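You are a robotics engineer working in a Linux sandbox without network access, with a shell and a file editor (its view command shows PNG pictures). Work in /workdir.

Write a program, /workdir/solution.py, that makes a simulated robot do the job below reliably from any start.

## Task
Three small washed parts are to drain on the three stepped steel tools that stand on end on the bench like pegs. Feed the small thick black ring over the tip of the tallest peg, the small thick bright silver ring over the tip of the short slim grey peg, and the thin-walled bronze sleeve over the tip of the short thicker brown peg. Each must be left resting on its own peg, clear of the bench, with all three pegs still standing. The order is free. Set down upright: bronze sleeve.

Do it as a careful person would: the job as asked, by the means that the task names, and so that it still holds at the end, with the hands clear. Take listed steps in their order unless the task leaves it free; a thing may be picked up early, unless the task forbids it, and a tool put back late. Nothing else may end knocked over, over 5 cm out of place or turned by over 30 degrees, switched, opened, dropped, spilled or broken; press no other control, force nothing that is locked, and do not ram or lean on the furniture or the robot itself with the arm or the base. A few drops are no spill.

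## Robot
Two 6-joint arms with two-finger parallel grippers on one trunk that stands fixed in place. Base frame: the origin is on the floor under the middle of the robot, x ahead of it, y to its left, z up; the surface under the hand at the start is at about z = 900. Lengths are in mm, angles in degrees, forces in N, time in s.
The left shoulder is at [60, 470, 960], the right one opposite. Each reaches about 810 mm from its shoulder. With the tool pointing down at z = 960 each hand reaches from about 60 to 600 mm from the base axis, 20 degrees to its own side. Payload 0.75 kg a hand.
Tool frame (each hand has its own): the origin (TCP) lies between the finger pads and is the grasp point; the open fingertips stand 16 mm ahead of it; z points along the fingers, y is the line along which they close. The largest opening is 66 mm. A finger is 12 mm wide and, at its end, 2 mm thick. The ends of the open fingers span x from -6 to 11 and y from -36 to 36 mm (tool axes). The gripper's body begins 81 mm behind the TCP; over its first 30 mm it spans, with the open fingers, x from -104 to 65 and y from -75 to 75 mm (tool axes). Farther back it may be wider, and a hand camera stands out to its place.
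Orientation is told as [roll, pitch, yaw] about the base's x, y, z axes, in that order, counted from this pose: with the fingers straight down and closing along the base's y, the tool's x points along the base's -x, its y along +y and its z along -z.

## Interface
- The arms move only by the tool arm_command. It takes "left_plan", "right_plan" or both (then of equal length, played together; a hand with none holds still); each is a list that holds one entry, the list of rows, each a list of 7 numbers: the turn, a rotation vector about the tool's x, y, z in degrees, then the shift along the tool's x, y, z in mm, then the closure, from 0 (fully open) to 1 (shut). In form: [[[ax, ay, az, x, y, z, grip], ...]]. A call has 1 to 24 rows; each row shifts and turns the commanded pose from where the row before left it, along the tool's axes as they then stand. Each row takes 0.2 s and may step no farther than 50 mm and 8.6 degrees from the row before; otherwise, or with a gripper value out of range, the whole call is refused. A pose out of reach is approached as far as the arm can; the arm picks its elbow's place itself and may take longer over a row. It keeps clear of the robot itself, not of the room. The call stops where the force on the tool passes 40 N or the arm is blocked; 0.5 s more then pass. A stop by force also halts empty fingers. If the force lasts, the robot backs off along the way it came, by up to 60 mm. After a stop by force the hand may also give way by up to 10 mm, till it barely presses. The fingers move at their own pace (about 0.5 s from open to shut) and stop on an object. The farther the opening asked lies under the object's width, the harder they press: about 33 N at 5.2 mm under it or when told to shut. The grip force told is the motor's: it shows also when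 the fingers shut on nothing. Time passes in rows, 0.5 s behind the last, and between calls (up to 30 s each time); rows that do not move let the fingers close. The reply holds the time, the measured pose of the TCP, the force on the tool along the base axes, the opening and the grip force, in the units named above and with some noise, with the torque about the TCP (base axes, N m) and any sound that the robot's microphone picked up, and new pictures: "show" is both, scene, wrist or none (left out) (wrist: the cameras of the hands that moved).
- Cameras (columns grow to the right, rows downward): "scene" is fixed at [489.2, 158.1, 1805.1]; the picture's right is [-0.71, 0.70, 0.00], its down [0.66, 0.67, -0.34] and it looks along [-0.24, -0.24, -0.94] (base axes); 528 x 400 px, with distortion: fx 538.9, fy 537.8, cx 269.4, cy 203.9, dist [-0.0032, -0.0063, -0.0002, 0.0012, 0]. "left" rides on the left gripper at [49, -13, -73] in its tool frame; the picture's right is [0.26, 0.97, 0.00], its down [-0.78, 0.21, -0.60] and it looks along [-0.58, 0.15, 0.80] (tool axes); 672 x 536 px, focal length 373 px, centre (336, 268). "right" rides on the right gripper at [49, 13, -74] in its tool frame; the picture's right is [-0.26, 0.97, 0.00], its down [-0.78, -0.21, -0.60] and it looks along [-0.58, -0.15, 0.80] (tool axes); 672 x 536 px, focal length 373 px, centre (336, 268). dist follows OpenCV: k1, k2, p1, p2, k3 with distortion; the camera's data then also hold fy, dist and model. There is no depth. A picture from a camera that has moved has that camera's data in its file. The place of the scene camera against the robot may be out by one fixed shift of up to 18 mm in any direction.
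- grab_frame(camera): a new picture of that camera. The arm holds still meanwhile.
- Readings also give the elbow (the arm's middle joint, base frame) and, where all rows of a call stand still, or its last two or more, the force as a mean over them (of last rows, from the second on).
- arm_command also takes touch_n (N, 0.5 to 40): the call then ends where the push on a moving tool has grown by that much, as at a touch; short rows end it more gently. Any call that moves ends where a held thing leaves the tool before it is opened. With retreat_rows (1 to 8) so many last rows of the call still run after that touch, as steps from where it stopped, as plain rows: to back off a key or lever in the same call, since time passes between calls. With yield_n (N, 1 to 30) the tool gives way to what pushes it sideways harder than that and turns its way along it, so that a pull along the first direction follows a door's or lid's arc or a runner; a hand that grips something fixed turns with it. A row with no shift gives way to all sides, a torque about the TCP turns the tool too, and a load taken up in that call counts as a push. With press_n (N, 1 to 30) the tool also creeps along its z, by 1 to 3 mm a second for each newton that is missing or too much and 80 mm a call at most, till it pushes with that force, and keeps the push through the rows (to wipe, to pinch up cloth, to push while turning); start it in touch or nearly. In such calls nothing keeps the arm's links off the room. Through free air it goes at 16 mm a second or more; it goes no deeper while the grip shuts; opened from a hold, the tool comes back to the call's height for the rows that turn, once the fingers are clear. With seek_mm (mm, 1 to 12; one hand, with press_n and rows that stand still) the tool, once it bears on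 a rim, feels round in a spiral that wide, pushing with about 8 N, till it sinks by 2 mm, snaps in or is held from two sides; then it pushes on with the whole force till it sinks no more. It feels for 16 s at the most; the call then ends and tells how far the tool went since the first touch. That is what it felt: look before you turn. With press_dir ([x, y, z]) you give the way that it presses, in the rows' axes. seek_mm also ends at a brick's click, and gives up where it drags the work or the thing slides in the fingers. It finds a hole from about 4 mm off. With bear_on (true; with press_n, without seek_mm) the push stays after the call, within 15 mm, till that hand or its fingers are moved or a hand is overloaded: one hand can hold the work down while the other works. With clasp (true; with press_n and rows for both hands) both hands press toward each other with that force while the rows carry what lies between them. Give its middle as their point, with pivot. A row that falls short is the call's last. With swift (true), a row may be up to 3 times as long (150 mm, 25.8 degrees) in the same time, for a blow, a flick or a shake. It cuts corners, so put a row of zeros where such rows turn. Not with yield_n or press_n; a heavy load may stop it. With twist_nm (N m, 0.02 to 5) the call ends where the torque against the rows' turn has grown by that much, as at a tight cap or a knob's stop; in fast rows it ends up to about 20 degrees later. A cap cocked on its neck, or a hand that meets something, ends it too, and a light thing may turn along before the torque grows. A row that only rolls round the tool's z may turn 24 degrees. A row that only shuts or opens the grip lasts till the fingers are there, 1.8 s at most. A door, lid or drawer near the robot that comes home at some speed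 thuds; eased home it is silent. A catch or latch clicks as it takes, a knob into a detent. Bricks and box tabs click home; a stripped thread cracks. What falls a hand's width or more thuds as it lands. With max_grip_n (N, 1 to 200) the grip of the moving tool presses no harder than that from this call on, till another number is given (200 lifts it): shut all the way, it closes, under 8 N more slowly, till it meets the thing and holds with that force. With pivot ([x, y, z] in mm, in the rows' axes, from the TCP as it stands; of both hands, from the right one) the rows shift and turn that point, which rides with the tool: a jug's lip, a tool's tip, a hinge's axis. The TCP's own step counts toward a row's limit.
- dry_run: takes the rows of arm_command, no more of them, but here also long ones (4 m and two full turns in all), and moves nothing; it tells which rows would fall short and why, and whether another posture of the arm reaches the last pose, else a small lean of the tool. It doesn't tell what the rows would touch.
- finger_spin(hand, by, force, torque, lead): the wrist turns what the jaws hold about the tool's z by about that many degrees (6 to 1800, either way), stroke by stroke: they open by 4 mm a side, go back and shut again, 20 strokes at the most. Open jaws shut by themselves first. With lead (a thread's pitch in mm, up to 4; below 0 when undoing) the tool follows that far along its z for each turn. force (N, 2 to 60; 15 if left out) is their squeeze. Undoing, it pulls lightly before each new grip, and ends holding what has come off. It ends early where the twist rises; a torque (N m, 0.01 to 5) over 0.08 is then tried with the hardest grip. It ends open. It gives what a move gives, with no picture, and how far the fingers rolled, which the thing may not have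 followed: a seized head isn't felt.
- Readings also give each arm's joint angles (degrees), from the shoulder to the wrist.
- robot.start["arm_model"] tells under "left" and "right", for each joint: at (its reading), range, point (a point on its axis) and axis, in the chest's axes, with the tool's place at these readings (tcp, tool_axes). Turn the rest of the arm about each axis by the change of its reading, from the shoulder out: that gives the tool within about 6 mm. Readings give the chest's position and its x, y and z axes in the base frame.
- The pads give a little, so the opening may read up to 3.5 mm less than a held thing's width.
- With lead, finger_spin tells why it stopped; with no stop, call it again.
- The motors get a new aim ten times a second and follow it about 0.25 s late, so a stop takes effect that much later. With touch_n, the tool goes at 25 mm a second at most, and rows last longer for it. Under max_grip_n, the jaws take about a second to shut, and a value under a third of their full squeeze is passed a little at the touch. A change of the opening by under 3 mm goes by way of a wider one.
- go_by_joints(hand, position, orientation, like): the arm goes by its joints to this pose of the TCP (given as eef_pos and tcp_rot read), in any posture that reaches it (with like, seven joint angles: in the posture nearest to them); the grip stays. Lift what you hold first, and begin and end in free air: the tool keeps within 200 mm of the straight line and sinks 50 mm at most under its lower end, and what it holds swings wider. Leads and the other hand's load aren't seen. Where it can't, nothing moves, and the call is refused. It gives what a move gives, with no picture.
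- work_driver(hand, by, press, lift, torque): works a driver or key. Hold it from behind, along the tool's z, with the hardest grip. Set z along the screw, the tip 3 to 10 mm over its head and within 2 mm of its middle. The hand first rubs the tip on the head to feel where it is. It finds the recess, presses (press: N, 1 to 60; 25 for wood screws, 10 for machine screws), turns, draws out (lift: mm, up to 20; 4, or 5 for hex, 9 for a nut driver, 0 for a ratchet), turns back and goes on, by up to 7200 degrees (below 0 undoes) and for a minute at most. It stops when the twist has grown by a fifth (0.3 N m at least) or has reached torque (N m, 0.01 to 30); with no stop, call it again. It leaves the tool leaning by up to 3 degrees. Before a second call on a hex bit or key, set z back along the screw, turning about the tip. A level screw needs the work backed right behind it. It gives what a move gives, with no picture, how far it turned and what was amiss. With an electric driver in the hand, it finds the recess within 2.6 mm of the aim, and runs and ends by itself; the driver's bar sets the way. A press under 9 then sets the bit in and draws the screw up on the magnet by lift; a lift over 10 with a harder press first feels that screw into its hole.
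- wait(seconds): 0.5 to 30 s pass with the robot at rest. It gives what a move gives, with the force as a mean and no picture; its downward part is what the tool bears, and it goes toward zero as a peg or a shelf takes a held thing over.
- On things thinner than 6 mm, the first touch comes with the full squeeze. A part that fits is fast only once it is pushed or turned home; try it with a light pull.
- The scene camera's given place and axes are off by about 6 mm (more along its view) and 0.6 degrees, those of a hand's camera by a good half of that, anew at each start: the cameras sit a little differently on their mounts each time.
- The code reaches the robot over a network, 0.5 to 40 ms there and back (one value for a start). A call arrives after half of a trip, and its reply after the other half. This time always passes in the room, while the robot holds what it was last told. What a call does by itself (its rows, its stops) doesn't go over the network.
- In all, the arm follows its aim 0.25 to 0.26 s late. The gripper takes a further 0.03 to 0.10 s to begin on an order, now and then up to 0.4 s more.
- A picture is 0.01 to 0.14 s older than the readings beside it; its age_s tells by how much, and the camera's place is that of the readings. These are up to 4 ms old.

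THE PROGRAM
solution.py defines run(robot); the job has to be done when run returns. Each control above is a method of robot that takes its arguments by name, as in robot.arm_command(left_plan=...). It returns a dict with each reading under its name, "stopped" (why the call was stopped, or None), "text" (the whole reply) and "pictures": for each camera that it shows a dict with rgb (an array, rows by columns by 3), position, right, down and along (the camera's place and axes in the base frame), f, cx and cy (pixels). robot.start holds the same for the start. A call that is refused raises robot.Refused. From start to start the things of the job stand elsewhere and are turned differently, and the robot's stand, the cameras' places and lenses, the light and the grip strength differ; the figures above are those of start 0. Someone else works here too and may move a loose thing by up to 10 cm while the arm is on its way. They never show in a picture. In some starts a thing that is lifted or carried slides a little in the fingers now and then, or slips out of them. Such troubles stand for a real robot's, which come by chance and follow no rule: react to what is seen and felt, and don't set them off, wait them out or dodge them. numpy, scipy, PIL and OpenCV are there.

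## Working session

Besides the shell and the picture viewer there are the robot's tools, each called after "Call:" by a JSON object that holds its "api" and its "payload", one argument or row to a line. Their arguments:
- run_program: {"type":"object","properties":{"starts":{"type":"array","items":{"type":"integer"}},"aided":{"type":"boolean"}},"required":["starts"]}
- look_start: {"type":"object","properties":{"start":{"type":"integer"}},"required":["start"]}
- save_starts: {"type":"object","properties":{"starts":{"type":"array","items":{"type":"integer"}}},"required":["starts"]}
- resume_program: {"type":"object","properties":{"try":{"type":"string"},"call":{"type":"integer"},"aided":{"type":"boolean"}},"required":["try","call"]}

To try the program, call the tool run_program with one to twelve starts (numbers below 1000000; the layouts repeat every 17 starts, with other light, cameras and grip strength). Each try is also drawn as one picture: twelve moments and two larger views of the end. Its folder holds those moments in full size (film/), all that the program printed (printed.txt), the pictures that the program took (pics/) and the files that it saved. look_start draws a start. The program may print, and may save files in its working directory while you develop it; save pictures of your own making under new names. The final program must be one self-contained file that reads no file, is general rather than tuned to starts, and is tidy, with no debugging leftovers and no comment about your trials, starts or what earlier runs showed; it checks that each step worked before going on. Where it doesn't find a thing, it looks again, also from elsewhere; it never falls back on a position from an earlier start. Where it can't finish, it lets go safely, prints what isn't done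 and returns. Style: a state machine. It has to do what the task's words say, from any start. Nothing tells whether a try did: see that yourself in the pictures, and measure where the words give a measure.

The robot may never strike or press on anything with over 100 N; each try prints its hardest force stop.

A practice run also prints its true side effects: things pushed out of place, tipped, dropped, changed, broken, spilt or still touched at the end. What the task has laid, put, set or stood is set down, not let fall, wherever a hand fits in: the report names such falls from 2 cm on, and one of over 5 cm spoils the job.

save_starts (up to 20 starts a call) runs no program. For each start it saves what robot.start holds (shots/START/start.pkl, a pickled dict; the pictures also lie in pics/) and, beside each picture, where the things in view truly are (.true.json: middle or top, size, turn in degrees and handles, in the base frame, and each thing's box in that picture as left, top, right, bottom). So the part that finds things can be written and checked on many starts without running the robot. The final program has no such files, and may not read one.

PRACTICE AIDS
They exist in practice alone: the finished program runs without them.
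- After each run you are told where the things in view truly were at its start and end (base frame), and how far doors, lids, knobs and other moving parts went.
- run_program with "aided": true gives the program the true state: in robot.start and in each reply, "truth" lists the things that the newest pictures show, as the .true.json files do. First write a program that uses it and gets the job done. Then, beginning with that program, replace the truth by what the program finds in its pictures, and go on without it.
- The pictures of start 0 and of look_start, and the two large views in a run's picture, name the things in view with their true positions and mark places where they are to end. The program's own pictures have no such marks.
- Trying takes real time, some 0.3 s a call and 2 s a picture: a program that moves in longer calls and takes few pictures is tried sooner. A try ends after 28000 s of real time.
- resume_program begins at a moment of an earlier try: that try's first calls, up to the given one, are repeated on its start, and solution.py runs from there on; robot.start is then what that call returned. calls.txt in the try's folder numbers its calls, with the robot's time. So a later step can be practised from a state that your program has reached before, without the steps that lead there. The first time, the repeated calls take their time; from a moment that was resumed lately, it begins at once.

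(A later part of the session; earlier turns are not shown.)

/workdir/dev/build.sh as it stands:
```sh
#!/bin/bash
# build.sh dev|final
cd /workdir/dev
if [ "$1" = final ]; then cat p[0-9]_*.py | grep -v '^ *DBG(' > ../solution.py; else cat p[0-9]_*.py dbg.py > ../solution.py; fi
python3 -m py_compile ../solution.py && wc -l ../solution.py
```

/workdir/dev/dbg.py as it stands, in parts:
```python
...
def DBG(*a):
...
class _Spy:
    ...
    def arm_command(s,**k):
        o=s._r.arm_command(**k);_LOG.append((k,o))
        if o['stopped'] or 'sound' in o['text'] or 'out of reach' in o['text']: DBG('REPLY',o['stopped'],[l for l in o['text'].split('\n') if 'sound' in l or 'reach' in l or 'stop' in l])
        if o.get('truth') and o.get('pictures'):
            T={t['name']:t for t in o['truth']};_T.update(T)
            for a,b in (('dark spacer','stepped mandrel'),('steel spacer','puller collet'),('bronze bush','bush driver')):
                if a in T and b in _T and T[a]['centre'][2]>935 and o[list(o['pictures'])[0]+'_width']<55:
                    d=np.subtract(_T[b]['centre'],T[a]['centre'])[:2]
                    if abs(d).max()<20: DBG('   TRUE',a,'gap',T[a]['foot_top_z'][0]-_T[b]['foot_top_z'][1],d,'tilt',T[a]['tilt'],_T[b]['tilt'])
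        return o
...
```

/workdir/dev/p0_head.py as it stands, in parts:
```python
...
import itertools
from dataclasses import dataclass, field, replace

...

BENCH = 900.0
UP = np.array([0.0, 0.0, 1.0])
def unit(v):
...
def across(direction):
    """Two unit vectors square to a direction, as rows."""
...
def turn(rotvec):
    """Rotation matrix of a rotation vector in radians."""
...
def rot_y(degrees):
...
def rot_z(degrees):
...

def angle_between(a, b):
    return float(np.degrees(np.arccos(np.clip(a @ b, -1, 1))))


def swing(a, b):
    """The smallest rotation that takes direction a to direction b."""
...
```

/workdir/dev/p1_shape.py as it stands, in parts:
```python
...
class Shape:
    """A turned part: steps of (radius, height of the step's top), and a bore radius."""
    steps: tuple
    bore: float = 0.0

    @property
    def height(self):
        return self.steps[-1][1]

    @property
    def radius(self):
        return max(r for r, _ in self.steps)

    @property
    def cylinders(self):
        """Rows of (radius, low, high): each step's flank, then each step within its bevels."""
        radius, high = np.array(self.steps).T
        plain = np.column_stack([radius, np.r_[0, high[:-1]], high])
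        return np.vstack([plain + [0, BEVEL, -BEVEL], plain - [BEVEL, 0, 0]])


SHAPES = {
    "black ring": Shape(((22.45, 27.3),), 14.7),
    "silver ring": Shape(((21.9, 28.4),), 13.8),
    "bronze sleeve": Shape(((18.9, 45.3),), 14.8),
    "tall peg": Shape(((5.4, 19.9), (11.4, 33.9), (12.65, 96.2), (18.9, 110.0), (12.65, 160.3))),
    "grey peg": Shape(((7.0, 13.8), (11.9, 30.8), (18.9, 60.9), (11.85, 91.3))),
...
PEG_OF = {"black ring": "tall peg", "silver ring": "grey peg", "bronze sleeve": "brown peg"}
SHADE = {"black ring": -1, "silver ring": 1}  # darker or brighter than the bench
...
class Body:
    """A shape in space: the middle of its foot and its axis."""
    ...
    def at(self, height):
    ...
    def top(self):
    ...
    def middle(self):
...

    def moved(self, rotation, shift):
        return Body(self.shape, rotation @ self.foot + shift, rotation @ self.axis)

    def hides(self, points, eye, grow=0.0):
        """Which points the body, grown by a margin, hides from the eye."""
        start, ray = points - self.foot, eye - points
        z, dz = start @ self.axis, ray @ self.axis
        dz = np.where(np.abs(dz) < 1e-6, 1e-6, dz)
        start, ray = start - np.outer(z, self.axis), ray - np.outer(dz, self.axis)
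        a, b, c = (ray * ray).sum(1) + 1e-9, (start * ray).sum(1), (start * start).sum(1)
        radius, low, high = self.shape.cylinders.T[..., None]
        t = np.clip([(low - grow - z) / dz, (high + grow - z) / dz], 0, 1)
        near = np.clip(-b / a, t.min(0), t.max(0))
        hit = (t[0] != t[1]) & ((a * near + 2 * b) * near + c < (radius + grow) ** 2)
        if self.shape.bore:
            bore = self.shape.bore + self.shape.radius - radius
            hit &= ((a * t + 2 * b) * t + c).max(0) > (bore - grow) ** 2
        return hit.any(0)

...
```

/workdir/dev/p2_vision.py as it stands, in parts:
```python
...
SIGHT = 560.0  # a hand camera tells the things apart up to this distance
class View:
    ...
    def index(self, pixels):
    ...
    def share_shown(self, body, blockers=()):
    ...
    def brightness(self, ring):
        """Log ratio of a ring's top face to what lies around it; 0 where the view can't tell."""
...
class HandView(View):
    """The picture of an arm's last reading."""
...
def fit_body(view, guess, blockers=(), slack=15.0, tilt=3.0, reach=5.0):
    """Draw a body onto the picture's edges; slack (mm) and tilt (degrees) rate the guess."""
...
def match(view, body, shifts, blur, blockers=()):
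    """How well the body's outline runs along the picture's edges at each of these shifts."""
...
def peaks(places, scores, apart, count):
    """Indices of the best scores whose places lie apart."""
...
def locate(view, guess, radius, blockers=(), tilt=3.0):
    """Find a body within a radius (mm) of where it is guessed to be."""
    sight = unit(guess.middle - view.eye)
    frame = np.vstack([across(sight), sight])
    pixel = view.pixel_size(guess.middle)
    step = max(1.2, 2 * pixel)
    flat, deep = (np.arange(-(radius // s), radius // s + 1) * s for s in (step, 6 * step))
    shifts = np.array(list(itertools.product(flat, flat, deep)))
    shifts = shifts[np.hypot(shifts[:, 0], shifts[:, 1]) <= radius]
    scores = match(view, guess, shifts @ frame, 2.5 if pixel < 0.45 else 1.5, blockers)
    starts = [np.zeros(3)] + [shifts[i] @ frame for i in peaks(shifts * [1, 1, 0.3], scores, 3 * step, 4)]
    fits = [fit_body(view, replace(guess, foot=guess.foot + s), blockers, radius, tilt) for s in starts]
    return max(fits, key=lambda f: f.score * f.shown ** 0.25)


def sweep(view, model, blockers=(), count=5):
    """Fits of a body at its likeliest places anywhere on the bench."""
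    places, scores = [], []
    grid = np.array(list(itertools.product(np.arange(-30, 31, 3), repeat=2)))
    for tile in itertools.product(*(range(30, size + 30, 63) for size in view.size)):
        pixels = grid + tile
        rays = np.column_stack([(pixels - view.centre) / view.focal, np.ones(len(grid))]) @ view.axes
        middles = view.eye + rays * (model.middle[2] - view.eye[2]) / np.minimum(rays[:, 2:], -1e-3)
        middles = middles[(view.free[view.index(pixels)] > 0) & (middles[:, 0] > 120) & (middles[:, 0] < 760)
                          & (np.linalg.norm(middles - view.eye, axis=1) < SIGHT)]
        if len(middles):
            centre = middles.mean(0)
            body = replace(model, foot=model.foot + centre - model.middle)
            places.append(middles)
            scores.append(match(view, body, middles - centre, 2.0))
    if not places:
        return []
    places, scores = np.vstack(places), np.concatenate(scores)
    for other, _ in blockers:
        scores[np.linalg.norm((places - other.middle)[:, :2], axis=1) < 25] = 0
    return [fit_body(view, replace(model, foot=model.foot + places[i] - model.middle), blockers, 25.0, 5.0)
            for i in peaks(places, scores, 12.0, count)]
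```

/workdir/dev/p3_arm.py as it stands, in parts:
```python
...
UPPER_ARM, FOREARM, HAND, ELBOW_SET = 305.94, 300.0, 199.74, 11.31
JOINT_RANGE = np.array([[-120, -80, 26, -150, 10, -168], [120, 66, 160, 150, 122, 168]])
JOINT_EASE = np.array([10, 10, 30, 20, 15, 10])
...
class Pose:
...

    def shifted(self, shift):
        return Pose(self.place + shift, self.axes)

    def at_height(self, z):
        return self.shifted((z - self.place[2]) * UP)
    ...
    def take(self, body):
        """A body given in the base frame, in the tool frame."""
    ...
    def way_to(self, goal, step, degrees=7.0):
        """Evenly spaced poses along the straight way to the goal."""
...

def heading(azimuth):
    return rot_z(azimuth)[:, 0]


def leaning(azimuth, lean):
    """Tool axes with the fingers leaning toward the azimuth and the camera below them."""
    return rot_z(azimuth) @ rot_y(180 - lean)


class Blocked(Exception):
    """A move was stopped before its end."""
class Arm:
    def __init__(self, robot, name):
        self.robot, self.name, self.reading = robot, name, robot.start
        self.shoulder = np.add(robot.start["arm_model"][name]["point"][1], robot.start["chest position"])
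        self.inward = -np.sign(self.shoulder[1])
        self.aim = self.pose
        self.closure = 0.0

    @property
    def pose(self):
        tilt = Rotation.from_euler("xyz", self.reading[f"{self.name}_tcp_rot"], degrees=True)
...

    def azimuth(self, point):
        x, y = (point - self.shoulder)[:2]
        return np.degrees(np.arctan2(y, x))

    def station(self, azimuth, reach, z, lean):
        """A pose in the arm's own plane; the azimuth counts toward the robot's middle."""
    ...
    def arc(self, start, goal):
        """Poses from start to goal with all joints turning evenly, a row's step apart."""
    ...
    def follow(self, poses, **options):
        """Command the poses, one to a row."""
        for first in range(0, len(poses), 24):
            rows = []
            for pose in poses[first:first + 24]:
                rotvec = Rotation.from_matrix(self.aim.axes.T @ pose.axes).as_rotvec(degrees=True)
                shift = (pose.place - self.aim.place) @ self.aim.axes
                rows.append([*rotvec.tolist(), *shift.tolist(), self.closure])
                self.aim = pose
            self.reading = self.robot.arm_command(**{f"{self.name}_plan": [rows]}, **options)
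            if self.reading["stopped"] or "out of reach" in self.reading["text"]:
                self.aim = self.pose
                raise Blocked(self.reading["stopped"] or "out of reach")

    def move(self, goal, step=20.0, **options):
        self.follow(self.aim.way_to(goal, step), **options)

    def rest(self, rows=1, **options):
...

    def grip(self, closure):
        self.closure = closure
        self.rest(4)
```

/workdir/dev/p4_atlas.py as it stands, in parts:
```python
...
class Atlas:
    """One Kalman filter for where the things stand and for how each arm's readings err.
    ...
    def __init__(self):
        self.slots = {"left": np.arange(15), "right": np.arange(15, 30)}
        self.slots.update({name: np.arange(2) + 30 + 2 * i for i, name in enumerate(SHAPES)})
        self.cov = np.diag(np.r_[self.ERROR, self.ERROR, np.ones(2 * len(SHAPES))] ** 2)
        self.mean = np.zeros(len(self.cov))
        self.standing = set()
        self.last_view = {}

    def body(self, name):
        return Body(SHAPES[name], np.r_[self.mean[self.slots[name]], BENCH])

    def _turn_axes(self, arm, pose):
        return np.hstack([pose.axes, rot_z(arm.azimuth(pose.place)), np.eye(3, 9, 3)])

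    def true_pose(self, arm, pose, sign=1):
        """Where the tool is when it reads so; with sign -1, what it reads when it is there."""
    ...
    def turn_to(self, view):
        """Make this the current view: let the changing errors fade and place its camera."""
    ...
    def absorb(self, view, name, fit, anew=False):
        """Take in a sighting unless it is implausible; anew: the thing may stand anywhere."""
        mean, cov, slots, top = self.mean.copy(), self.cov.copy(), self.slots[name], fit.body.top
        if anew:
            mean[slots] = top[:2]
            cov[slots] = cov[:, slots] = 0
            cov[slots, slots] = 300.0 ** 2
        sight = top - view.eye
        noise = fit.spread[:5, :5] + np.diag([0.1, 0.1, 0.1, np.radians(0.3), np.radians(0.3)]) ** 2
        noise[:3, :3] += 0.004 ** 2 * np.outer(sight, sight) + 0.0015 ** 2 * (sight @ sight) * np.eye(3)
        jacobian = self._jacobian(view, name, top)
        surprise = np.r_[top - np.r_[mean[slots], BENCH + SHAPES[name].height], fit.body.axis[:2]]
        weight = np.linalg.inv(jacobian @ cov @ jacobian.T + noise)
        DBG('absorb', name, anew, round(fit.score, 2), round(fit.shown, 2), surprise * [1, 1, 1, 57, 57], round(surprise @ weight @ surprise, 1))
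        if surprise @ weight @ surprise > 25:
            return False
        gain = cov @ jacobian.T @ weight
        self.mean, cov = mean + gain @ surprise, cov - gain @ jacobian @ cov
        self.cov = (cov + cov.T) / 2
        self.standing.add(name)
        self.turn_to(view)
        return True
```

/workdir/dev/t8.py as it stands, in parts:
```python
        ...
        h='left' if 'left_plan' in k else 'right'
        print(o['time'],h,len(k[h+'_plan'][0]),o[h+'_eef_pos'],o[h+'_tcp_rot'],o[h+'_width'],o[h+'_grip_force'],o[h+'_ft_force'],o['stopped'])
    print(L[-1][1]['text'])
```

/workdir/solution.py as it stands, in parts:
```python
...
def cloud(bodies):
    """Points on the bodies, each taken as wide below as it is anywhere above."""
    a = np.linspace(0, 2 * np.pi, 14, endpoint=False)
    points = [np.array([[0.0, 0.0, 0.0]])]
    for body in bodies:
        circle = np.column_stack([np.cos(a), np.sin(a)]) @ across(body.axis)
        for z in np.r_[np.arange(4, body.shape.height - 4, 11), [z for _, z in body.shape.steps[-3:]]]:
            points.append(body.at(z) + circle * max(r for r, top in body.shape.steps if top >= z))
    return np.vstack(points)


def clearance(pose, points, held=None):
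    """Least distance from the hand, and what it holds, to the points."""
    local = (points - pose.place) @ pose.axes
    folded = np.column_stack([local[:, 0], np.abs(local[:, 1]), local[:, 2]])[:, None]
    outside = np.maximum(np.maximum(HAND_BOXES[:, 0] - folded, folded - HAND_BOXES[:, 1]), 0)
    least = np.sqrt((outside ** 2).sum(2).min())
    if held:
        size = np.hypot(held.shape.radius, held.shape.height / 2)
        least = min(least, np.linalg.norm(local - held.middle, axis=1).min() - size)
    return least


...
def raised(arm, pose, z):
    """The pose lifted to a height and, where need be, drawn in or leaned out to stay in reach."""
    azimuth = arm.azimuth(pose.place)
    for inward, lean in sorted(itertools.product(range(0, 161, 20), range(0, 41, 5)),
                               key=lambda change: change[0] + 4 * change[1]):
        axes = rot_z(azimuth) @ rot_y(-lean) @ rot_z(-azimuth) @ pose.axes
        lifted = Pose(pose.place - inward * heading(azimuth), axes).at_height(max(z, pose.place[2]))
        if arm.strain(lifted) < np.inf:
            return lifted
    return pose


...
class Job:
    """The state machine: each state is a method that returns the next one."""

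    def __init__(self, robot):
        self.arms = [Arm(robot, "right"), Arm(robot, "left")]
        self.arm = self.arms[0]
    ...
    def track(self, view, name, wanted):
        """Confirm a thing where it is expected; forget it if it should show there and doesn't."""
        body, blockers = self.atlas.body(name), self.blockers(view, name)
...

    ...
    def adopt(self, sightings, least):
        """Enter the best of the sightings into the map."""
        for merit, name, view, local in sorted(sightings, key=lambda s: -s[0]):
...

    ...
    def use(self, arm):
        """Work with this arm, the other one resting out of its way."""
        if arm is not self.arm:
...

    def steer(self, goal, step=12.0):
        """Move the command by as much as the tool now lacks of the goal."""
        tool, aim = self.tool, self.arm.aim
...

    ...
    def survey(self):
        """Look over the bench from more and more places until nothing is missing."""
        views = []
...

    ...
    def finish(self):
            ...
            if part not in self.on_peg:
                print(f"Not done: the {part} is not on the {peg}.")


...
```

```bash
cd /workdir/dev; cp p6_job.py old_p6_v1.py.txt; python3 - <<'E'
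import re
def sub(f,a,b):
    s=open(f).read(); assert s.count(a)==1,(f,a,s.count(a)); open(f,'w').write(s.replace(a,b))
# shapes
sub('p1_shape.py','''    """A turned part: steps of (radius, height of the step's top), and a bore radius."""
    steps: tuple
    bore: float = 0.0
''','''    """A turned thing."""
    steps: tuple        # (radius, height of the step's top), from the foot up
    bore: float = 0.0   # radius
    slope: float = 0.0  # of its axis when it lies on its side
''')
sub('p1_shape.py','(18.9, 110.0), (12.65, 160.3))),','(18.9, 110.0), (12.65, 160.3)), 0, 0.1),')
sub('p1_shape.py','''    def hides(self, points''','''    def flipped(self):
        return Body(self.shape, self.top, -self.axis)

    def hides(self, points''')
sub('p1_shape.py','''    def moved(self, rotation''','''    @property
    def upright(self):
        return self.axis[2] > 0.7

    def moved(self, rotation''')
open('p1_shape.py','a').write('''

def settled(body):
    """The body brought to rest on the bench, on end or on its side, its top over the same point."""
    shape = body.shape
    axis = UP if body.upright else unit(np.r_[unit(body.axis[:2]), shape.slope])
    radius, low, _ = shape.cylinders.T
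    height = (radius * np.hypot(*axis[:2]) - low * axis[2]).max()
    return Body(shape, np.r_[(body.top - shape.height * axis)[:2], BENCH + height], axis)


def postures(shape, fallen):
    """The ways in which a shape may rest on the bench."""
    azimuths = range(0, 180, 15) if shape.bore else range(0, 360, 9)
    axes = [UP] + [heading(azimuth) for azimuth in azimuths if fallen]
    return [settled(Body(shape, np.zeros(3), axis)) for axis in axes]
''')
sub('p3_arm.py','''def heading(azimuth):
    return rot_z(azimuth)[:, 0]


''','')
sub('p0_head.py','''def angle_between''','''def heading(azimuth):
    return rot_z(azimuth)[:, 0]


def level_distance(a, b):
    return float(np.hypot(*(a - b)[:2]))


def angle_between''')
# vision
s=open('p2_vision.py').read()
s=s[:s.index('def sweep(')]+'''def sweep(view, models, blockers=()):
    """Fits of a thing, in any of these postures, at its likeliest places anywhere on the bench."""
    places, scores, bodies = [], [], []
    grid = np.array(list(itertools.product(np.arange(-30, 31, 3), repeat=2)))
    tiles = itertools.product(*(range(30, size + 30, 63) for size in view.size))
    for tile, model in itertools.product(tiles, models):
        pixels = grid + tile
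        rays = np.column_stack([(pixels - view.centre) / view.focal, np.ones(len(grid))]) @ view.axes
        middles = view.eye + rays * (model.middle[2] - view.eye[2]) / np.minimum(rays[:, 2:], -1e-3)
        middles = middles[(view.free[view.index(pixels)] > 0) & (np.abs(middles[:, 0] - 440) < 320)
                          & (np.linalg.norm(middles - view.eye, axis=1) < SIGHT)]
        if len(middles):
            centre = middles.mean(0)
            places.append(middles)
            scores.append(match(view, model.shifted(centre - model.middle), middles - centre, 2.0))
            bodies += [model] * len(middles)
    if not places:
        return []
    places, scores = np.vstack(places), np.concatenate(scores)
    for other, _ in blockers:
        scores[np.linalg.norm((places - other.middle)[:, :2], axis=1) < 20] = 0
    return [fit_body(view, bodies[i].shifted(places[i] - bodies[i].middle), blockers, 25.0, 5.0)
            for i in peaks(places, scores, 12.0, 5 + len(models) // 4)]
'''
s=s.replace('replace(guess, foot=guess.foot + s)','guess.shifted(s)')
open('p2_vision.py','w').write(s)
sub('p1_shape.py','''    def flipped(self):''','''    def shifted(self, shift):
        return Body(self.shape, self.foot + shift, self.axis)

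    def flipped(self):''')
sub('p0_head.py','dataclass, field, replace','dataclass, field')
# arm
sub('p3_arm.py','''        self.closure = 0.0

''','''        self.closure = 0.0
        self.load = 0.0  # width of what the fingers hold

''')
sub('p3_arm.py','''    def azimuth(self, point):''','''    @property
    def holding(self):
        return self.load > 0 and abs(self.opening + 1 - self.load) < 5

    def azimuth(self, point):''')
sub('p3_arm.py','''                raise Blocked(self.reading["stopped"] or "out of reach")
''','''                raise Blocked(self.reading["stopped"] or "out of reach")
            if self.load and not self.holding:
                raise Blocked("the fingers have lost their load")
''')
sub('p3_arm.py','''    def grip(self, closure):
        self.closure = closure
        self.rest(4)
''','''    def grip(self, width):
        """Squeeze a thing of this width with full force; tell whether it is held."""
        self.closure = 1 - (width - 10) / SPAN
        self.rest(4)
        self.load = width
        return self.holding

    def let_go(self):
        self.closure = self.load = 0.0
        self.rest(4)
''')
sub('p3_arm.py','JOINT_RANGE =','SPAN = 66.0\nJOINT_RANGE =')
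# atlas
sub('p4_atlas.py','''        self.standing = set()
''','''        self.posture = {}   # how each thing rested when it was last seen
        self.known = set()  # the things that are still taken to be there
''')
sub('p4_atlas.py','''        return Body(SHAPES[name], np.r_[self.mean[self.slots[name]], BENCH])
''','''        body = self.posture[name]
        return body.shifted(np.r_[self.mean[self.slots[name]] - body.top[:2], 0])
''')
sub('p4_atlas.py','''        surprise = np.r_[top - np.r_[mean[slots], BENCH + SHAPES[name].height], fit.body.axis[:2]]
''','''        posture = settled(fit.body)
        if not posture.upright:
            noise[3:, 3:] += np.eye(2)
        surprise = np.r_[top - np.r_[mean[slots], posture.top[2]], (fit.body.axis - posture.axis)[:2]]
''')
sub('p4_atlas.py','''        self.standing.add(name)
''','''        self.posture[name] = posture
        self.known.add(name)
''')
E
cat > p5_plan.py <<'E'


# ------------------------------------------------------------------ planning

# The open hand as boxes in the tool frame: least and greatest (x, |y|, z).
HAND_BOXES = np.array([
    [(-1, 33, 6), (11, 38, 16)], [(-9, 33, -6), (14, 43, 6)], [(-16, 33, -22), (19, 50, -6)],
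    [(-24, 35, -40), (25, 58, -22)], [(-31, 38, -78), (31, 64, -40)],    # fingers
    [(-28, 0, -105), (33, 77, -78)],                                     # rail
    [(33, 0, -104), (66, 28, -78)], [(-124, 0, -165), (-25, 26, -100)],  # cameras
    [(-42, 0, -240), (35, 40, -105)]], float)                            # wrist
# Where the point to be gripped lies in the tool frame as the hand closes in on it.
CLOSING_IN = np.array([(15, 0, 135), (18, 0, 70), (12, 0, 32), (4, 0, 3)])
HOVER = 28.0
LEANS = np.arange(0.0, 56.0, 4.0)
BEST_LEAN = 28.0
RIGHTING_LEANS = (50.0, 55.0, -35.0, -40.0)  # grips that can stand up a thing that lies


def grip_point(body):
    """The middle of the widest step; on a part somewhat higher, to keep the fingers off its seat."""
    _, low, high = max(body.shape.cylinders, key=lambda cylinder: cylinder[0])
    return body.at((low + high) / 2 + (5.5 if body.shape.bore else 0))


def seat_height(peg):
    return peg.shape.steps[-2][1]


def cloud(bodies):
    """Points on the bodies, each taken as wide below as it is anywhere above."""
    a = np.linspace(0, 2 * np.pi, 14, endpoint=False)
    points = [np.zeros((1, 3))]
    for body in bodies:
        steps = body.shape.steps
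        circle = np.column_stack([np.cos(a), np.sin(a)]) @ across(body.axis)
        for z in np.r_[np.arange(4, body.shape.height - 4, 11), [top for _, top in steps[-3:]]]:
            points.append(body.at(z) + circle * max(radius for radius, top in steps if top >= z))
    return np.vstack(points)


def clearance(pose, points, held=None):
    """Least distance from the hand, and what it holds, to the points."""
    local = (points - pose.place) @ pose.axes
    folded = np.column_stack([local[:, 0], np.abs(local[:, 1]), local[:, 2]])[:, None]
    outside = np.maximum(np.maximum(HAND_BOXES[:, 0] - folded, folded - HAND_BOXES[:, 1]), 0)
    least = np.sqrt((outside ** 2).sum(2).min())
    if held:
        along = (local - held.middle) @ held.axis
        out = np.linalg.norm(local - held.middle - np.outer(along, held.axis), axis=1)
        beyond = np.maximum([np.abs(along) - held.shape.height / 2, out - held.shape.radius], 0)
        least = min(least, np.hypot(*beyond).min())
    return least


def closing_in(body, axes):
    """The poses on the way to gripping a thing."""
    return [Pose(grip_point(body) - axes @ point, axes) for point in CLOSING_IN]


def holding_upright(held, axes, foot):
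    """The pose nearest to these axes that holds a thing upright with its foot at this place."""
    axes = swing(axes @ held.axis, UP) @ axes
    return Pose(foot - axes @ held.foot, axes)


def putting(held, axes, seat, depth):
    """The poses for lowering a held thing by a depth onto a seat, and for leaving it there."""
    hover, down = (holding_upright(held, axes, seat + z * UP) for z in (depth + HOVER, 0))
    return [hover, down, closing_in(down.carry(held), down.axes)[1]]


def awkwardness(arm, poses, points):
    """A cost that grows as the poses near the arm's limits or the points."""
    strain = max(arm.strain(pose) for pose in poses)
    if strain == np.inf:
        return strain
    room = min(clearance(pose, points) for pose in poses)
    return 4 * strain + (np.inf if room < 4 else (max(22 - room, 0) / 6) ** 2)


def best_side(arm, place, lean, poses_for, points):
    """Cost and tool axes of the best side from which to work at a place with this lean."""
    best = (np.inf, None)
    for aside in sorted(np.arange(-150, 151, 10), key=abs):
        cost = (aside / 70) ** 2
        if cost >= best[0]:
            break
        axes = leaning(arm.azimuth(place) + aside, lean)
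        best = min(best, (cost + awkwardness(arm, poses_for(axes), points), axes), key=by_cost)
    return best


def best_putting(arm, held, seat, depth, points):
    lean = np.degrees(np.arctan2(-held.axis[0], -held.axis[2]))
    return best_side(arm, seat, lean, lambda axes: putting(held, axes, seat, depth), points)


def grips(arm, body, points):
    """Ways to grip a thing: cost, tool axes, and the thing with its top where that is to be."""
    if body.upright:
        for lean in LEANS:
            cost, axes = best_side(arm, body.foot, lean, lambda a: closing_in(body, a), points)
            yield cost + ((lean - BEST_LEAN) / 12) ** 2, axes, body
        return
    for lying in [body, body.flipped()] if body.shape.bore else [body]:
        for lean in RIGHTING_LEANS:
            x, y, _ = -np.sign(lean) * lying.axis
            axes = leaning(np.degrees(np.arctan2(y, x)), lean)
            yield awkwardness(arm, closing_in(lying, axes), points), axes, lying


def raised(arm, pose, z):
    """The pose lifted to a height and, where need be, drawn in or leaned out to stay in reach."""
    azimuth = arm.azimuth(pose.place)
    for inward, lean in sorted(itertools.product(range(0, 161, 20), range(-40, 41, 5)),
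                               key=lambda change: change[0] + 4 * abs(change[1])):
        axes = rot_z(azimuth) @ rot_y(-lean) @ rot_z(-azimuth) @ pose.axes
        lifted = Pose(pose.place - inward * heading(azimuth), axes).at_height(max(z, pose.place[2]))
        if arm.strain(lifted) < np.inf:
            return lifted
    return pose


def route(arm, start, goal, bodies, held, floor):
    """A way to the goal that keeps clear of the bodies and carries a load low and away from pegs."""
    points = cloud(bodies)
    pegs = [body.foot for body in bodies if not body.shape.bore]
    climbs = [goal]
    if held:
        xs = [start.place[0]] + [body.foot[0] for body in bodies]
        around = [goal.shifted(r * heading(a)) for r in (90, 140) for a in range(0, 360, 30)]
        climbs += [start] + [pose for pose in around if min(xs) - 20 < pose.place[0] < max(xs) + 20]

    def hazard(pose):
        near = sum(np.exp(-(level_distance(pose.place, peg) / 70) ** 2) for peg in pegs)
        return (pose.place[2] - BENCH - 40) / 100 * (1 + 4 * near if held else 0.1)

    best = (np.inf, None)
    for z, climb in itertools.product(floor + np.arange(0, 211, 30), climbs):
        high = max(z, goal.place[2] + 10)
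        low_start, low_end = raised(arm, start, z), raised(arm, climb.at_height(z), z)
        if not held:
            low_end = raised(arm, goal, z)
        high_start, high_end = raised(arm, climb, high), raised(arm, goal, high)
        if max(arm.strain(low_end), arm.strain(high_start)) == np.inf:
            continue
        across_bench = (arm.arc(low_start, low_end) + arm.arc(low_end, high_start)
                        + arm.arc(high_start, high_end))
        way = start.way_to(low_start, 25.0) + across_bench + high_end.way_to(goal, 25.0)
        cost = sum(map(hazard, way))
        if cost < best[0]:
            room = min(clearance(pose, points, held) for pose in [low_start] + across_bench)
            best = min(best, (cost + max(32 - room, 0) ** 2, way), key=by_cost)
    if best[1] is None:
        raise Blocked("no way leads there")
    return best[1]
E
cat >> p0_head.py <<'E'


def by_cost(option):
    return option[0]
E
cat > p6_job.py <<'E'


# ------------------------------------------------------------------ the job

SAG = 5.0 * UP
# Azimuth, reach, height and lean of an arm's resting place and of its lookouts.
PARK = (-5, 200, 1230, 15)
LOOKOUTS = [[(30, 210, 1230, 10), (58, 270, 1230, 14), (50, 410, 1200, 20)],
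            [(5, 190, 1230, 5), (60, 170, 1230, 5), (68, 400, 1200, 18), (25, 390, 1200, 18)],
            [(0, 330, 1200, 14), (42, 320, 1180, 8), (58, 500, 1160, 28), (38, 520, 1160, 32)]]
MOST_PICKS, MOST_FEEDS, MOST_STOPS = 8, 6, 15


@dataclass
class Plan:
    arm: Arm
    name: str
    body: Body        # the thing as it rests, its top at the end that is to be up
    axes: np.ndarray  # of the tool at the grip
    to_peg: bool      # otherwise the thing is to be stood on the bench


class Job:
    """The state machine: each state is a method that returns the next one."""

    def __init__(self, robot):
        self.arms = [Arm(robot, "right"), Arm(robot, "left")]
        self.arm = self.arms[0]
        self.atlas = Atlas()
        self.plan = None
        self.held = None     # the thing in the fingers, in the tool frame
        self.on_peg = set()
        self.homes = {}      # where each thing first stood
        self.refuted = []    # sightings that a closer look did not bear out
        self.surveyed = False
        self.floor = BENCH + 70
        self.picks = dict.fromkeys(SHAPES, 0)
        self.feeds = self.stops = 0

    # ---- what is known

    @property
    def tool(self):
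        return self.atlas.true_pose(self.arm, self.arm.pose)

    @property
    def peg(self):
        return self.atlas.body(PEG_OF[self.plan.name])

    @property
    def missing(self):
        in_hand = {self.plan.name} if self.held else set()
        return [name for name in SHAPES if name not in self.atlas.known | self.on_peg | in_hand]

    def seated(self, part):
        peg = self.atlas.body(PEG_OF[part])
        return Body(SHAPES[part], peg.at(seat_height(peg)))

    def body(self, name):
        return self.seated(name) if name in self.on_peg else self.atlas.body(name)

    def stands(self, name):
        return name in self.atlas.known and self.atlas.body(name).upright

    def bodies(self, *without):
        return [self.body(name) for name in sorted(self.atlas.known | self.on_peg) if name not in without]

    def obstacles(self, *without):
        """The things, and the pegs that are lost from sight but may still be there."""
        lost = [name for name in self.missing if name in self.atlas.posture and name not in PEG_OF]
        return self.bodies(*without) + [self.atlas.body(name) for name in lost]

    def blockers(self, view, name):
        held = [(view.pose.carry(self.held), 1.5)] if self.held and name != self.plan.name else []
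        return [(body, 2.5) for body in self.bodies(name)] + held

    # ---- seeing

    def look(self, *names):
        """Take a picture; return it and which of the named things, or of all, it confirms."""
        self.arm.rest(show="wrist")
        view = HandView(self.arm)
        self.atlas.turn_to(view)
        seen = {self.plan.name} if self.held and self.track_held(view) else set()
        nearest = sorted(self.atlas.known & set(names or SHAPES),
                         key=lambda name: np.linalg.norm(self.atlas.body(name).middle - view.eye))
        seen |= {name for name in nearest if self.track(view, name, name in names)}
        return view, seen | {part for part in PEG_OF if not names and self.track_seated(view, part)}

    def track(self, view, name, wanted):
        """Confirm a thing where it is expected; forget it if it should show there and doesn't."""
        body, blockers = self.atlas.body(name), self.blockers(view, name)
        shown, distance = view.share_shown(body, blockers), np.linalg.norm(body.middle - view.eye)
        if shown < (0.05 if wanted else 0.5) or distance > SIGHT:
            return False
        tilt = 1.5 if body.upright else 5.0
        fit = fit_body(view, body, blockers, 5.0, tilt)
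        if fit.score > 0.6 and self.atlas.absorb(view, name, fit):
            return True
        fit = locate(view, body, min(8 + 3 * self.atlas.doubt(view, name), 35), blockers, 2 * tilt)
        if fit.score > 0.5 and self.atlas.absorb(view, name, fit):
            return True
        if fit.score > 0.62 and fit.shown > 0.5 and self.atlas.absorb(view, name, fit, anew=True):
            return True
        DBG('MISS', name, round(shown, 2), round(distance), round(fit.score, 2))
        if shown > 0.7 and distance < 450:
            self.atlas.known.discard(name)
        return False

    def track_seated(self, view, part):
        """Tell whether a part that is neither in the hand nor on the bench sits on its peg."""
        if not self.stands(PEG_OF[part]):
            self.on_peg.discard(part)
            return False
        if part not in self.on_peg and part not in self.missing:
            return False
        body, blockers = self.seated(part), self.blockers(view, part)
        shown, distance = view.share_shown(body, blockers), np.linalg.norm(body.middle - view.eye)
        if shown < 0.4 or distance > 400:
            return False
        doubt = self.atlas.doubt(view, PEG_OF[part])
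        fit = locate(view, body, min(6 + 3 * doubt, 25), blockers)
        DBG('seated', part, round(shown, 2), round(distance), round(fit.score, 2), fit.body.middle - body.middle, round(doubt, 1))
        if fit.score > 0.6 and np.linalg.norm(fit.body.middle - body.middle) < 6 + 3 * doubt:
            self.on_peg.add(part)
            return True
        if shown > 0.55 and distance < 330:
            self.on_peg.discard(part)
        return False

    def track_held(self, view):
        guess, blockers = view.pose.carry(self.held), self.blockers(view, self.plan.name)
        fit = fit_body(view, guess, blockers, 4.0, 4.0, 8.0)
        if fit.score < 0.68:
            for degrees in (0, -10, 10, -22, 22):
                rotation = turn(np.radians(degrees) * view.pose.axes[:, 1])
                turned = guess.moved(rotation, view.pose.place - rotation @ view.pose.place)
                other = locate(view, turned, 12.0, blockers, 8.0)
                if other.score > fit.score + 0.04:
                    fit = other
        DBG('held', round(fit.score, 2), round(fit.shown, 2), view.pose.take(fit.body).foot, view.pose.take(fit.body).axis * 57.3)
        if fit.score < 0.5:
            return False
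        self.held = view.pose.take(fit.body)
        return True

    def sightings(self, view):
        """What in this view may be a missing thing: merit, name, view, and body in the tool frame."""
        self.atlas.turn_to(view)
        found = []
        for name in self.missing:
            models = postures(SHAPES[name], fallen=name in self.atlas.posture)
            for fit in sweep(view, models, self.blockers(view, name)):
                merit = fit.score - 0.15 * (1 - fit.shown) - (0.1 if name in PEG_OF else 0)
                merit -= 0.1 * sum(level_distance(fit.body.middle, place) < 25
                                   for other, place in self.refuted if other == name)
                if name in SHADE and set(SHADE) <= set(self.missing):
                    merit -= 0.3 * (SHADE[name] * view.brightness(fit.body) < 0.08)
                if fit.shown > 0.6:
                    found.append((merit, name, view, view.pose.take(fit.body)))
        return found

    def adopt(self, sightings, least):
        """Enter the best of the sightings into the map."""
        for merit, name, view, local in sorted(sightings, key=by_cost, reverse=True):
            if merit > least and name in self.missing:
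                self.atlas.turn_to(view)
                fit = fit_body(view, view.pose.carry(local), self.blockers(view, name))
                alone = all(level_distance(fit.body.middle, b.middle) > 26 for b in self.bodies())
                DBG('adopt', name, round(merit, 2), fit.body.middle, fit.body.axis, alone)
                if alone and fit.score > least:
                    self.atlas.absorb(view, name, fit, anew=True)

    # ---- moving

    def travel(self, goal):
        command = self.atlas.true_pose(self.arm, goal, -1).shifted(SAG)
        self.go(command if self.arm.strain(command) < np.inf else goal)

    def go(self, command):
        unseen = any(peg not in self.atlas.posture for peg in PEG_OF.values())
        floor = max(self.floor, BENCH + (220 if unseen else 0 if self.held else 100))
        self.arm.follow(route(self.arm, self.arm.aim, command, self.obstacles(), self.held, floor))

    def park(self):
        goal = self.arm.station(*PARK)
        if np.linalg.norm(self.arm.aim.place - goal.place) > 20:
            self.go(goal)

    def use(self, arm):
        """Work with this arm, the other one resting out of its way."""
        if arm is not self.arm:
            self.park()
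            self.arm = arm

    def overlook(self, place):
        """Bring a hand camera to where it looks down on a place."""
        if not self.held and level_distance(place, self.arm.shoulder) > 640:
            self.use(min(self.arms, key=lambda arm: level_distance(place, arm.shoulder)))
        distance = level_distance(place, self.arm.shoulder)
        reach = np.clip(distance - 120, 170, 480)
        lean = np.clip((distance - 400) / 12, 0, 24)
        self.go(self.arm.station(self.arm.azimuth(place) * self.arm.inward, reach, 1150, lean))

    def steer(self, goal):
        """Move the command by as much as the tool now lacks of the goal."""
        tool, aim = self.tool, self.arm.aim
        self.arm.move(Pose(aim.place + goal.place - tool.place, goal.axes @ tool.axes.T @ aim.axes))

    def sink(self, down, aside):
        """Lower the held thing by a step; the wrist, which has the least play, shifts it aside."""
        aim = self.arm.aim
        tilt = np.cross(self.tool.carry(self.held).axis, UP)
        righting = unit(tilt + 1e-9) * np.clip(0.3 * np.linalg.norm(tilt) - 0.008, 0, 0.008)
        swinging = np.cross(UP, aside) / (HAND * aim.axes[2, 2])
        self.arm.move(Pose(aim.place + aside - down * UP, turn(swinging + righting) @ aim.axes))

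    def offset(self):
        """Height of the held part's rim over the peg's tip, and the level shift that centres it."""
        part, peg = self.tool.carry(self.held), self.peg
        gap = part.foot[2] - peg.top[2] - part.shape.bore * np.hypot(*part.axis[:2])
        aside = (peg.top - part.at(np.clip(-gap, 0, part.shape.height) / 2)) * [1, 1, 0]
        DBG('offset', round(gap, 1), aside[:2], part.axis[:2] * 57.3)
        return gap, aside

    def threaded(self):
        if not self.plan.to_peg:
            return False
        gap, aside = self.offset()
        return gap < -5 and np.linalg.norm(aside) < 6

    # ---- choosing

    def best_feeding(self, arm, part, held):
        """Cost and tool axes for putting a part, held so, on its peg."""
        if not self.stands(PEG_OF.get(part)):
            return np.inf, None
        peg = self.atlas.body(PEG_OF[part])
        return best_putting(arm, held, peg.at(seat_height(peg)), peg.shape.height - seat_height(peg),
                            cloud(self.obstacles(part, PEG_OF[part])))

    def best_standing(self, arm, name, held, origin):
        """Cost, tool axes and spot for standing a held thing where the bench is known to be bare."""
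        others, best = self.obstacles(name), (np.inf, None, None)
        wish = self.homes.get(name, origin.middle)
        for spot in [np.r_[origin.middle[:2], BENCH], *self.homes.values()]:
            room = min([level_distance(spot, other.middle) for other in others] + [90])
            if room > 50 or level_distance(spot, origin.middle) < 1:
                cost, axes = best_putting(arm, held, spot, 0, cloud(others))
                cost += ((90 - room) / 15) ** 2 + level_distance(spot, wish) / (100 if name in PEG_OF else 10)
                best = min(best, (cost, axes, spot), key=by_cost)
        return best

    def plans(self, name):
        """Costs and plans for bringing a thing a step nearer to where it is to end."""
        body, points = self.atlas.body(name), cloud(self.obstacles(name))
        for arm in self.arms:
            for cost, axes, gripped in grips(arm, body, points):
                if cost == np.inf:
                    continue
                cost += self.picks[name]
                held = closing_in(gripped, axes)[-1].take(gripped)
                feeding = self.best_feeding(arm, name, held)[0] if body.upright else np.inf
                if feeding < np.inf:
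                    yield cost + feeding, Plan(arm, name, gripped, axes, True)
                    continue
                standing, _, spot = self.best_standing(arm, name, held, body)
                if standing < np.inf and not (body.upright and level_distance(spot, body.foot) < 30):
                    yield cost + standing + (20 if body.upright else -5), Plan(arm, name, gripped, axes, False)

    # ---- states

    def begin(self):
        for self.arm in self.arms:
            self.park()
        return self.search

    def survey(self):
        """Look at every thing where it was last."""
        unseen, found = set(self.atlas.posture) - ({self.plan.name} if self.held else set()), []
        while unseen:
            name = min(sorted(unseen), key=lambda n: level_distance(self.body(n).middle, self.tool.place))
            self.overlook(self.body(name).middle)
            view, seen = self.look()
            missing = set(self.missing)
            found += self.sightings(view)
            self.adopt(found, 0.64)
            unseen -= seen | {name} | (missing - set(self.missing))
        return self.search

    def search(self):
        """Look over the bench from more and more places until nothing is missing."""
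        self.surveyed = True
        views = []
        for lookouts, least in zip(LOOKOUTS, (0.6, 0.57, 0.54)):
            found = [s for view in views for s in self.sightings(view)]
            arms = [self.arm] + [arm for arm in self.arms if arm is not self.arm and not self.held]
            for arm, lookout in itertools.product(arms, lookouts):
                if self.missing:
                    self.use(arm)
                    self.go(arm.station(*lookout))
                    views.append(self.look()[0])
                    found += self.sightings(views[-1])
                    self.adopt(found, 0.68)
            self.adopt(found, least)
        return self.carry if self.held else self.choose

    def choose(self):
        """Choose the thing, the arm and the grip that leave the most room."""
        options = []
        for name in sorted(self.atlas.known):
            if self.stands(name):
                self.homes.setdefault(name, self.atlas.body(name).foot)
            if self.picks[name] < MOST_PICKS and (self.stands(PEG_OF.get(name)) or not self.stands(name)):
                options += self.plans(name)
        if not options:
            return self.withdraw if self.surveyed else self.survey
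        self.plan = min(options, key=by_cost)[1]
        DBG('PLAN', self.plan.name, self.plan.arm.name, round(min(options, key=by_cost)[0], 1), round(angle_between(self.plan.axes[:, 2], -UP)), self.plan.to_peg)
        self.picks[self.plan.name] += 1
        self.use(self.plan.arm)
        return self.approach

    def approach(self):
        """Close in on the thing by stages, looking at each whether all is still in place."""
        name = self.plan.name
        before = {other: self.atlas.body(other) for other in self.atlas.known}
        for stage, move in enumerate([self.travel, self.steer, self.steer]):
            move(closing_in(self.plan.body, self.plan.axes)[stage])
            if name not in self.look()[1]:
                self.atlas.known.discard(name)
                self.refuted.append((name, self.plan.body.middle))
            if set(before) - self.atlas.known:
                return self.survey
            body = self.atlas.body(name)
            body = body if body.axis @ self.plan.body.axis > 0 else body.flipped()
            if (angle_between(body.axis, self.plan.body.axis) > 12
                    or any(level_distance(self.atlas.body(n).middle, b.middle) > 15 for n, b in before.items())):
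                return self.choose
            self.plan.axes = swing(self.plan.body.axis, body.axis) @ self.plan.axes
            self.plan.body = body
        return self.grasp

    def grasp(self):
        goal = closing_in(self.plan.body, self.plan.axes)[-1]
        self.surveyed, self.feeds = False, 0
        self.steer(goal.shifted(12 * UP))
        for _ in range(8):
            lack = goal.place - self.tool.place
            DBG('lack', lack)
            if np.abs(lack).max() < 1.6:
                break
            self.arm.move(self.arm.aim.shifted(np.clip(0.7 * lack, -5, 5)))
        self.atlas.known.discard(self.plan.name)
        if np.linalg.norm(goal.place - self.tool.place) > 6 or not self.arm.grip(2 * self.plan.body.shape.radius):
            return self.recover
        DBG('grip', self.arm.opening, self.arm.reading[self.arm.name + '_grip_force'], goal.place - self.tool.place)
        self.held = self.tool.take(self.plan.body)
        self.held.foot[1] -= grip_point(self.held)[1]
        return self.lift

    def lift(self):
        """Lift the thing off the bench, away from its neighbours, and see how it sits in the fingers."""
        points = cloud(self.obstacles())
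        shifts = [45 * UP] + [45 * UP + 25 * heading(azimuth) for azimuth in range(0, 360, 45)]
        shift = max(shifts, key=lambda s: min(clearance(self.tool.shifted(s), points, self.held), 30)
                    - 50 * (self.arm.strain(self.arm.aim.shifted(s)) == np.inf))
        self.arm.move(self.arm.aim.shifted(shift))
        return self.carry if self.plan.name in self.look(self.plan.name)[1] else self.set_down

    def carry(self):
        """Bring the part over its peg, or give that up and stand the thing on the bench."""
        self.feeds += 1
        axes = self.best_feeding(self.arm, self.plan.name, self.held)[1]
        if not self.plan.to_peg or axes is None or self.feeds > MOST_FEEDS:
            return self.set_down
        self.travel(holding_upright(self.held, axes, self.peg.top + HOVER * UP))
        return self.align

    def align(self):
        """Hold the part upright and centred, well over the peg's tip."""
        peg = PEG_OF[self.plan.name]
        for _ in range(4):
            seen = self.look(peg)[1]
            if self.plan.name not in seen:
                return self.set_down
            if peg not in seen:
                return self.survey
            gap, aside = self.offset()
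            if gap > 15 and np.linalg.norm(aside) < 4 and angle_between(self.tool.carry(self.held).axis, UP) < 1.5:
                return self.feed
            self.steer(holding_upright(self.held, self.tool.axes, self.peg.top + HOVER * UP))
        return self.feed

    def feed(self):
        """Sink steadily, so that no joint reverses: over the tip if well centred, and on to the seat."""
        peg, depth = PEG_OF[self.plan.name], self.peg.shape.height - seat_height(self.peg)
        checks, heights = [17, 6, -5, -16, -27, -38], []
        while len(heights) < 4 or heights[-4] - heights[-1] > 1.5:
            gap, aside = self.offset()
            if checks and gap < checks[0]:
                checks = [level for level in checks if level < gap]
                seen = self.look(peg)[1]
                gap, aside = self.offset()
                limit = 1.1 + 0.2 * self.feeds + max(gap - 7, 0) / 2 + max(2.5 - gap, 0) / 2
                if gap > -2 and (len(seen) < 2 or np.linalg.norm(aside) > limit):
                    return self.back_off
            if gap + depth < 2:
                break
            heights.append(self.tool.place[2])
            self.sink(np.clip(gap - 4 if gap > 6 else gap + depth - 1, 2.0, 4.0), 0.5 * aside)
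        return self.release if self.threaded() else self.back_off

    def back_off(self):
        self.feeds += 1
        self.arm.move(self.arm.aim.shifted((HOVER + 8 - self.offset()[0]) * UP))
        return self.align if self.feeds <= MOST_FEEDS else self.set_down

    def set_down(self):
        """Stand the held thing on the bench."""
        self.plan.to_peg = False
        _, axes, spot = self.best_standing(self.arm, self.plan.name, self.held, self.plan.body)
        if axes is None:
            self.travel(closing_in(self.plan.body, self.plan.axes)[-1])
            return self.release
        self.travel(holding_upright(self.held, axes, spot + HOVER * UP))
        for height in (HOVER, 18):
            self.look()
            self.steer(holding_upright(self.held, axes, spot + height * UP))
        heights = [self.tool.carry(self.held).foot[2] - BENCH]
        while len(heights) < 30 and (len(heights) < 4 or heights[-1] > 10 or heights[-3] - heights[-1] > 1.2):
            self.sink(np.clip(heights[-1] / 3, 2.0, 4.0), np.zeros(3))
            heights.append(self.tool.carry(self.held).foot[2] - BENCH)
            DBG('down', round(heights[-1], 1), self.tool.carry(self.held).axis[:2] * 57.3)
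        return self.release

    def release(self):
        """Let go, draw back, and see that the thing has stayed."""
        body = self.tool.carry(self.held)
        self.atlas.note(self.plan.name, body)
        self.held = None
        self.arm.let_go()
        self.arm.move(self.arm.aim.shifted(10 * UP))
        self.steer(closing_in(body, self.tool.axes)[1])
        return self.choose if self.plan.name in self.look()[1] else self.survey

    def recover(self):
        """Carry on after a stopped move, a missed grip or a slip."""
        self.stops += 1
        if self.stops > MOST_STOPS:
            return self.report
        if self.held and self.arm.holding:
            self.floor += 40
            return self.release if self.threaded() else self.carry
        if self.held:
            self.atlas.note(self.plan.name, self.tool.carry(self.held))
        self.held = None
        self.arm.let_go()
        return self.survey

    def withdraw(self):
        self.park()
        return self.report

    def report(self):
        for part, peg in PEG_OF.items():
            if part not in self.on_peg:
                print(f"Not done: the {part} is not on the {peg}.")
            if not self.stands(peg):
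                print(f"Not done: the {peg} is not seen standing.")


def run(robot):
    job = Job(robot)
    state = job.begin
    while state:
        DBG('STATE', state.__name__)
        try:
            state = state()
        except (Blocked, robot.Refused) as trouble:
            print(f"Interrupted in '{state.__name__}': {trouble}")
            state = job.recover
E
python3 - <<'E'
def sub(f,a,b):
    s=open(f).read(); assert s.count(a)==1,(f,a,s.count(a)); open(f,'w').write(s.replace(a,b))
sub('/workdir/dev/p4_atlas.py','''    def _turn_axes(''','''    def note(self, name, body):
        """Note where a thing left the hand, as the first place to look for it."""
        self.posture[name] = settled(body)
        self.mean[self.slots[name]] = body.top[:2]

    def _turn_axes(''')
sub('/workdir/dev/p3_arm.py','''    def move(self, goal, step=20.0, **options):
        self.follow(self.aim.way_to(goal, step), **options)''','''    def move(self, goal):
        self.follow(self.aim.way_to(goal, 12.0))''')
sub('/workdir/dev/dbg.py',"'sound' in o['text']","'heard' in o['text']")
sub('/workdir/dev/dbg.py',"'sound' in l or 'reach' in l or 'stop' in l","'heard' in l or 'reach' in l")
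sub('/workdir/dev/dbg.py',"if abs(d).max()<20:","if abs(d).max()<20 and np.linalg.norm(np.subtract(o[list(o['pictures'])[0]+'_eef_pos'],T[a]['centre']))<45:")
E
cat t7.py; ./build.sh dev
```

```text
from util import *
import types
for s in range(17):
    st=pickle.load(open(f'../shots/{s}/start.pkl','rb'));J=Job(types.SimpleNamespace(start=st));J.use=lambda a:None
    T=truth(json.load(open(f'../shots/{s}/pics/000_scene.true.json'))['things'])
    for n,b in T.items():J.atlas.mean[J.atlas.slots[n]]=b.foot[:2];J.atlas.standing.add(n)
    if s==0:print([[round(J.arm.strain(J.arm.station(*l)),1) for l in L] for L in LOOKOUTS+[[PARK]]])
    out=[];t=time.time()
    while J.choose()==J.approach:
        p=J.plan;part=J.atlas.body(p.part);g=closing_in(part,p.pick);f=feeding(g[-1].take(part),J.peg,p.place)
        az=lambda R,b:round((np.degrees(np.arctan2(-R[0,1],R[1,1]))-p.arm.azimuth(b.foot)+180)%360-180)
        out.append(f"{p.part[:3]} {p.arm.name[0]} c{p.cost:.1f} l{angle_between(p.pick[:,2],-UP):.0f} az{az(p.pick,part)},{az(p.place,J.peg)} r{min(clearance(x,cloud(J.bodies(p.part))) for x in g):.0f},{min(clearance(x,cloud(J.bodies(p.part,PEG_OF[p.part]))) for x in f):.0f}")
        J.atlas.standing.discard(p.part);J.on_peg.add(p.part)
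    print(s,len(T),' | '.join(out),round(time.time()-t,1))
1322 ../solution.py
```

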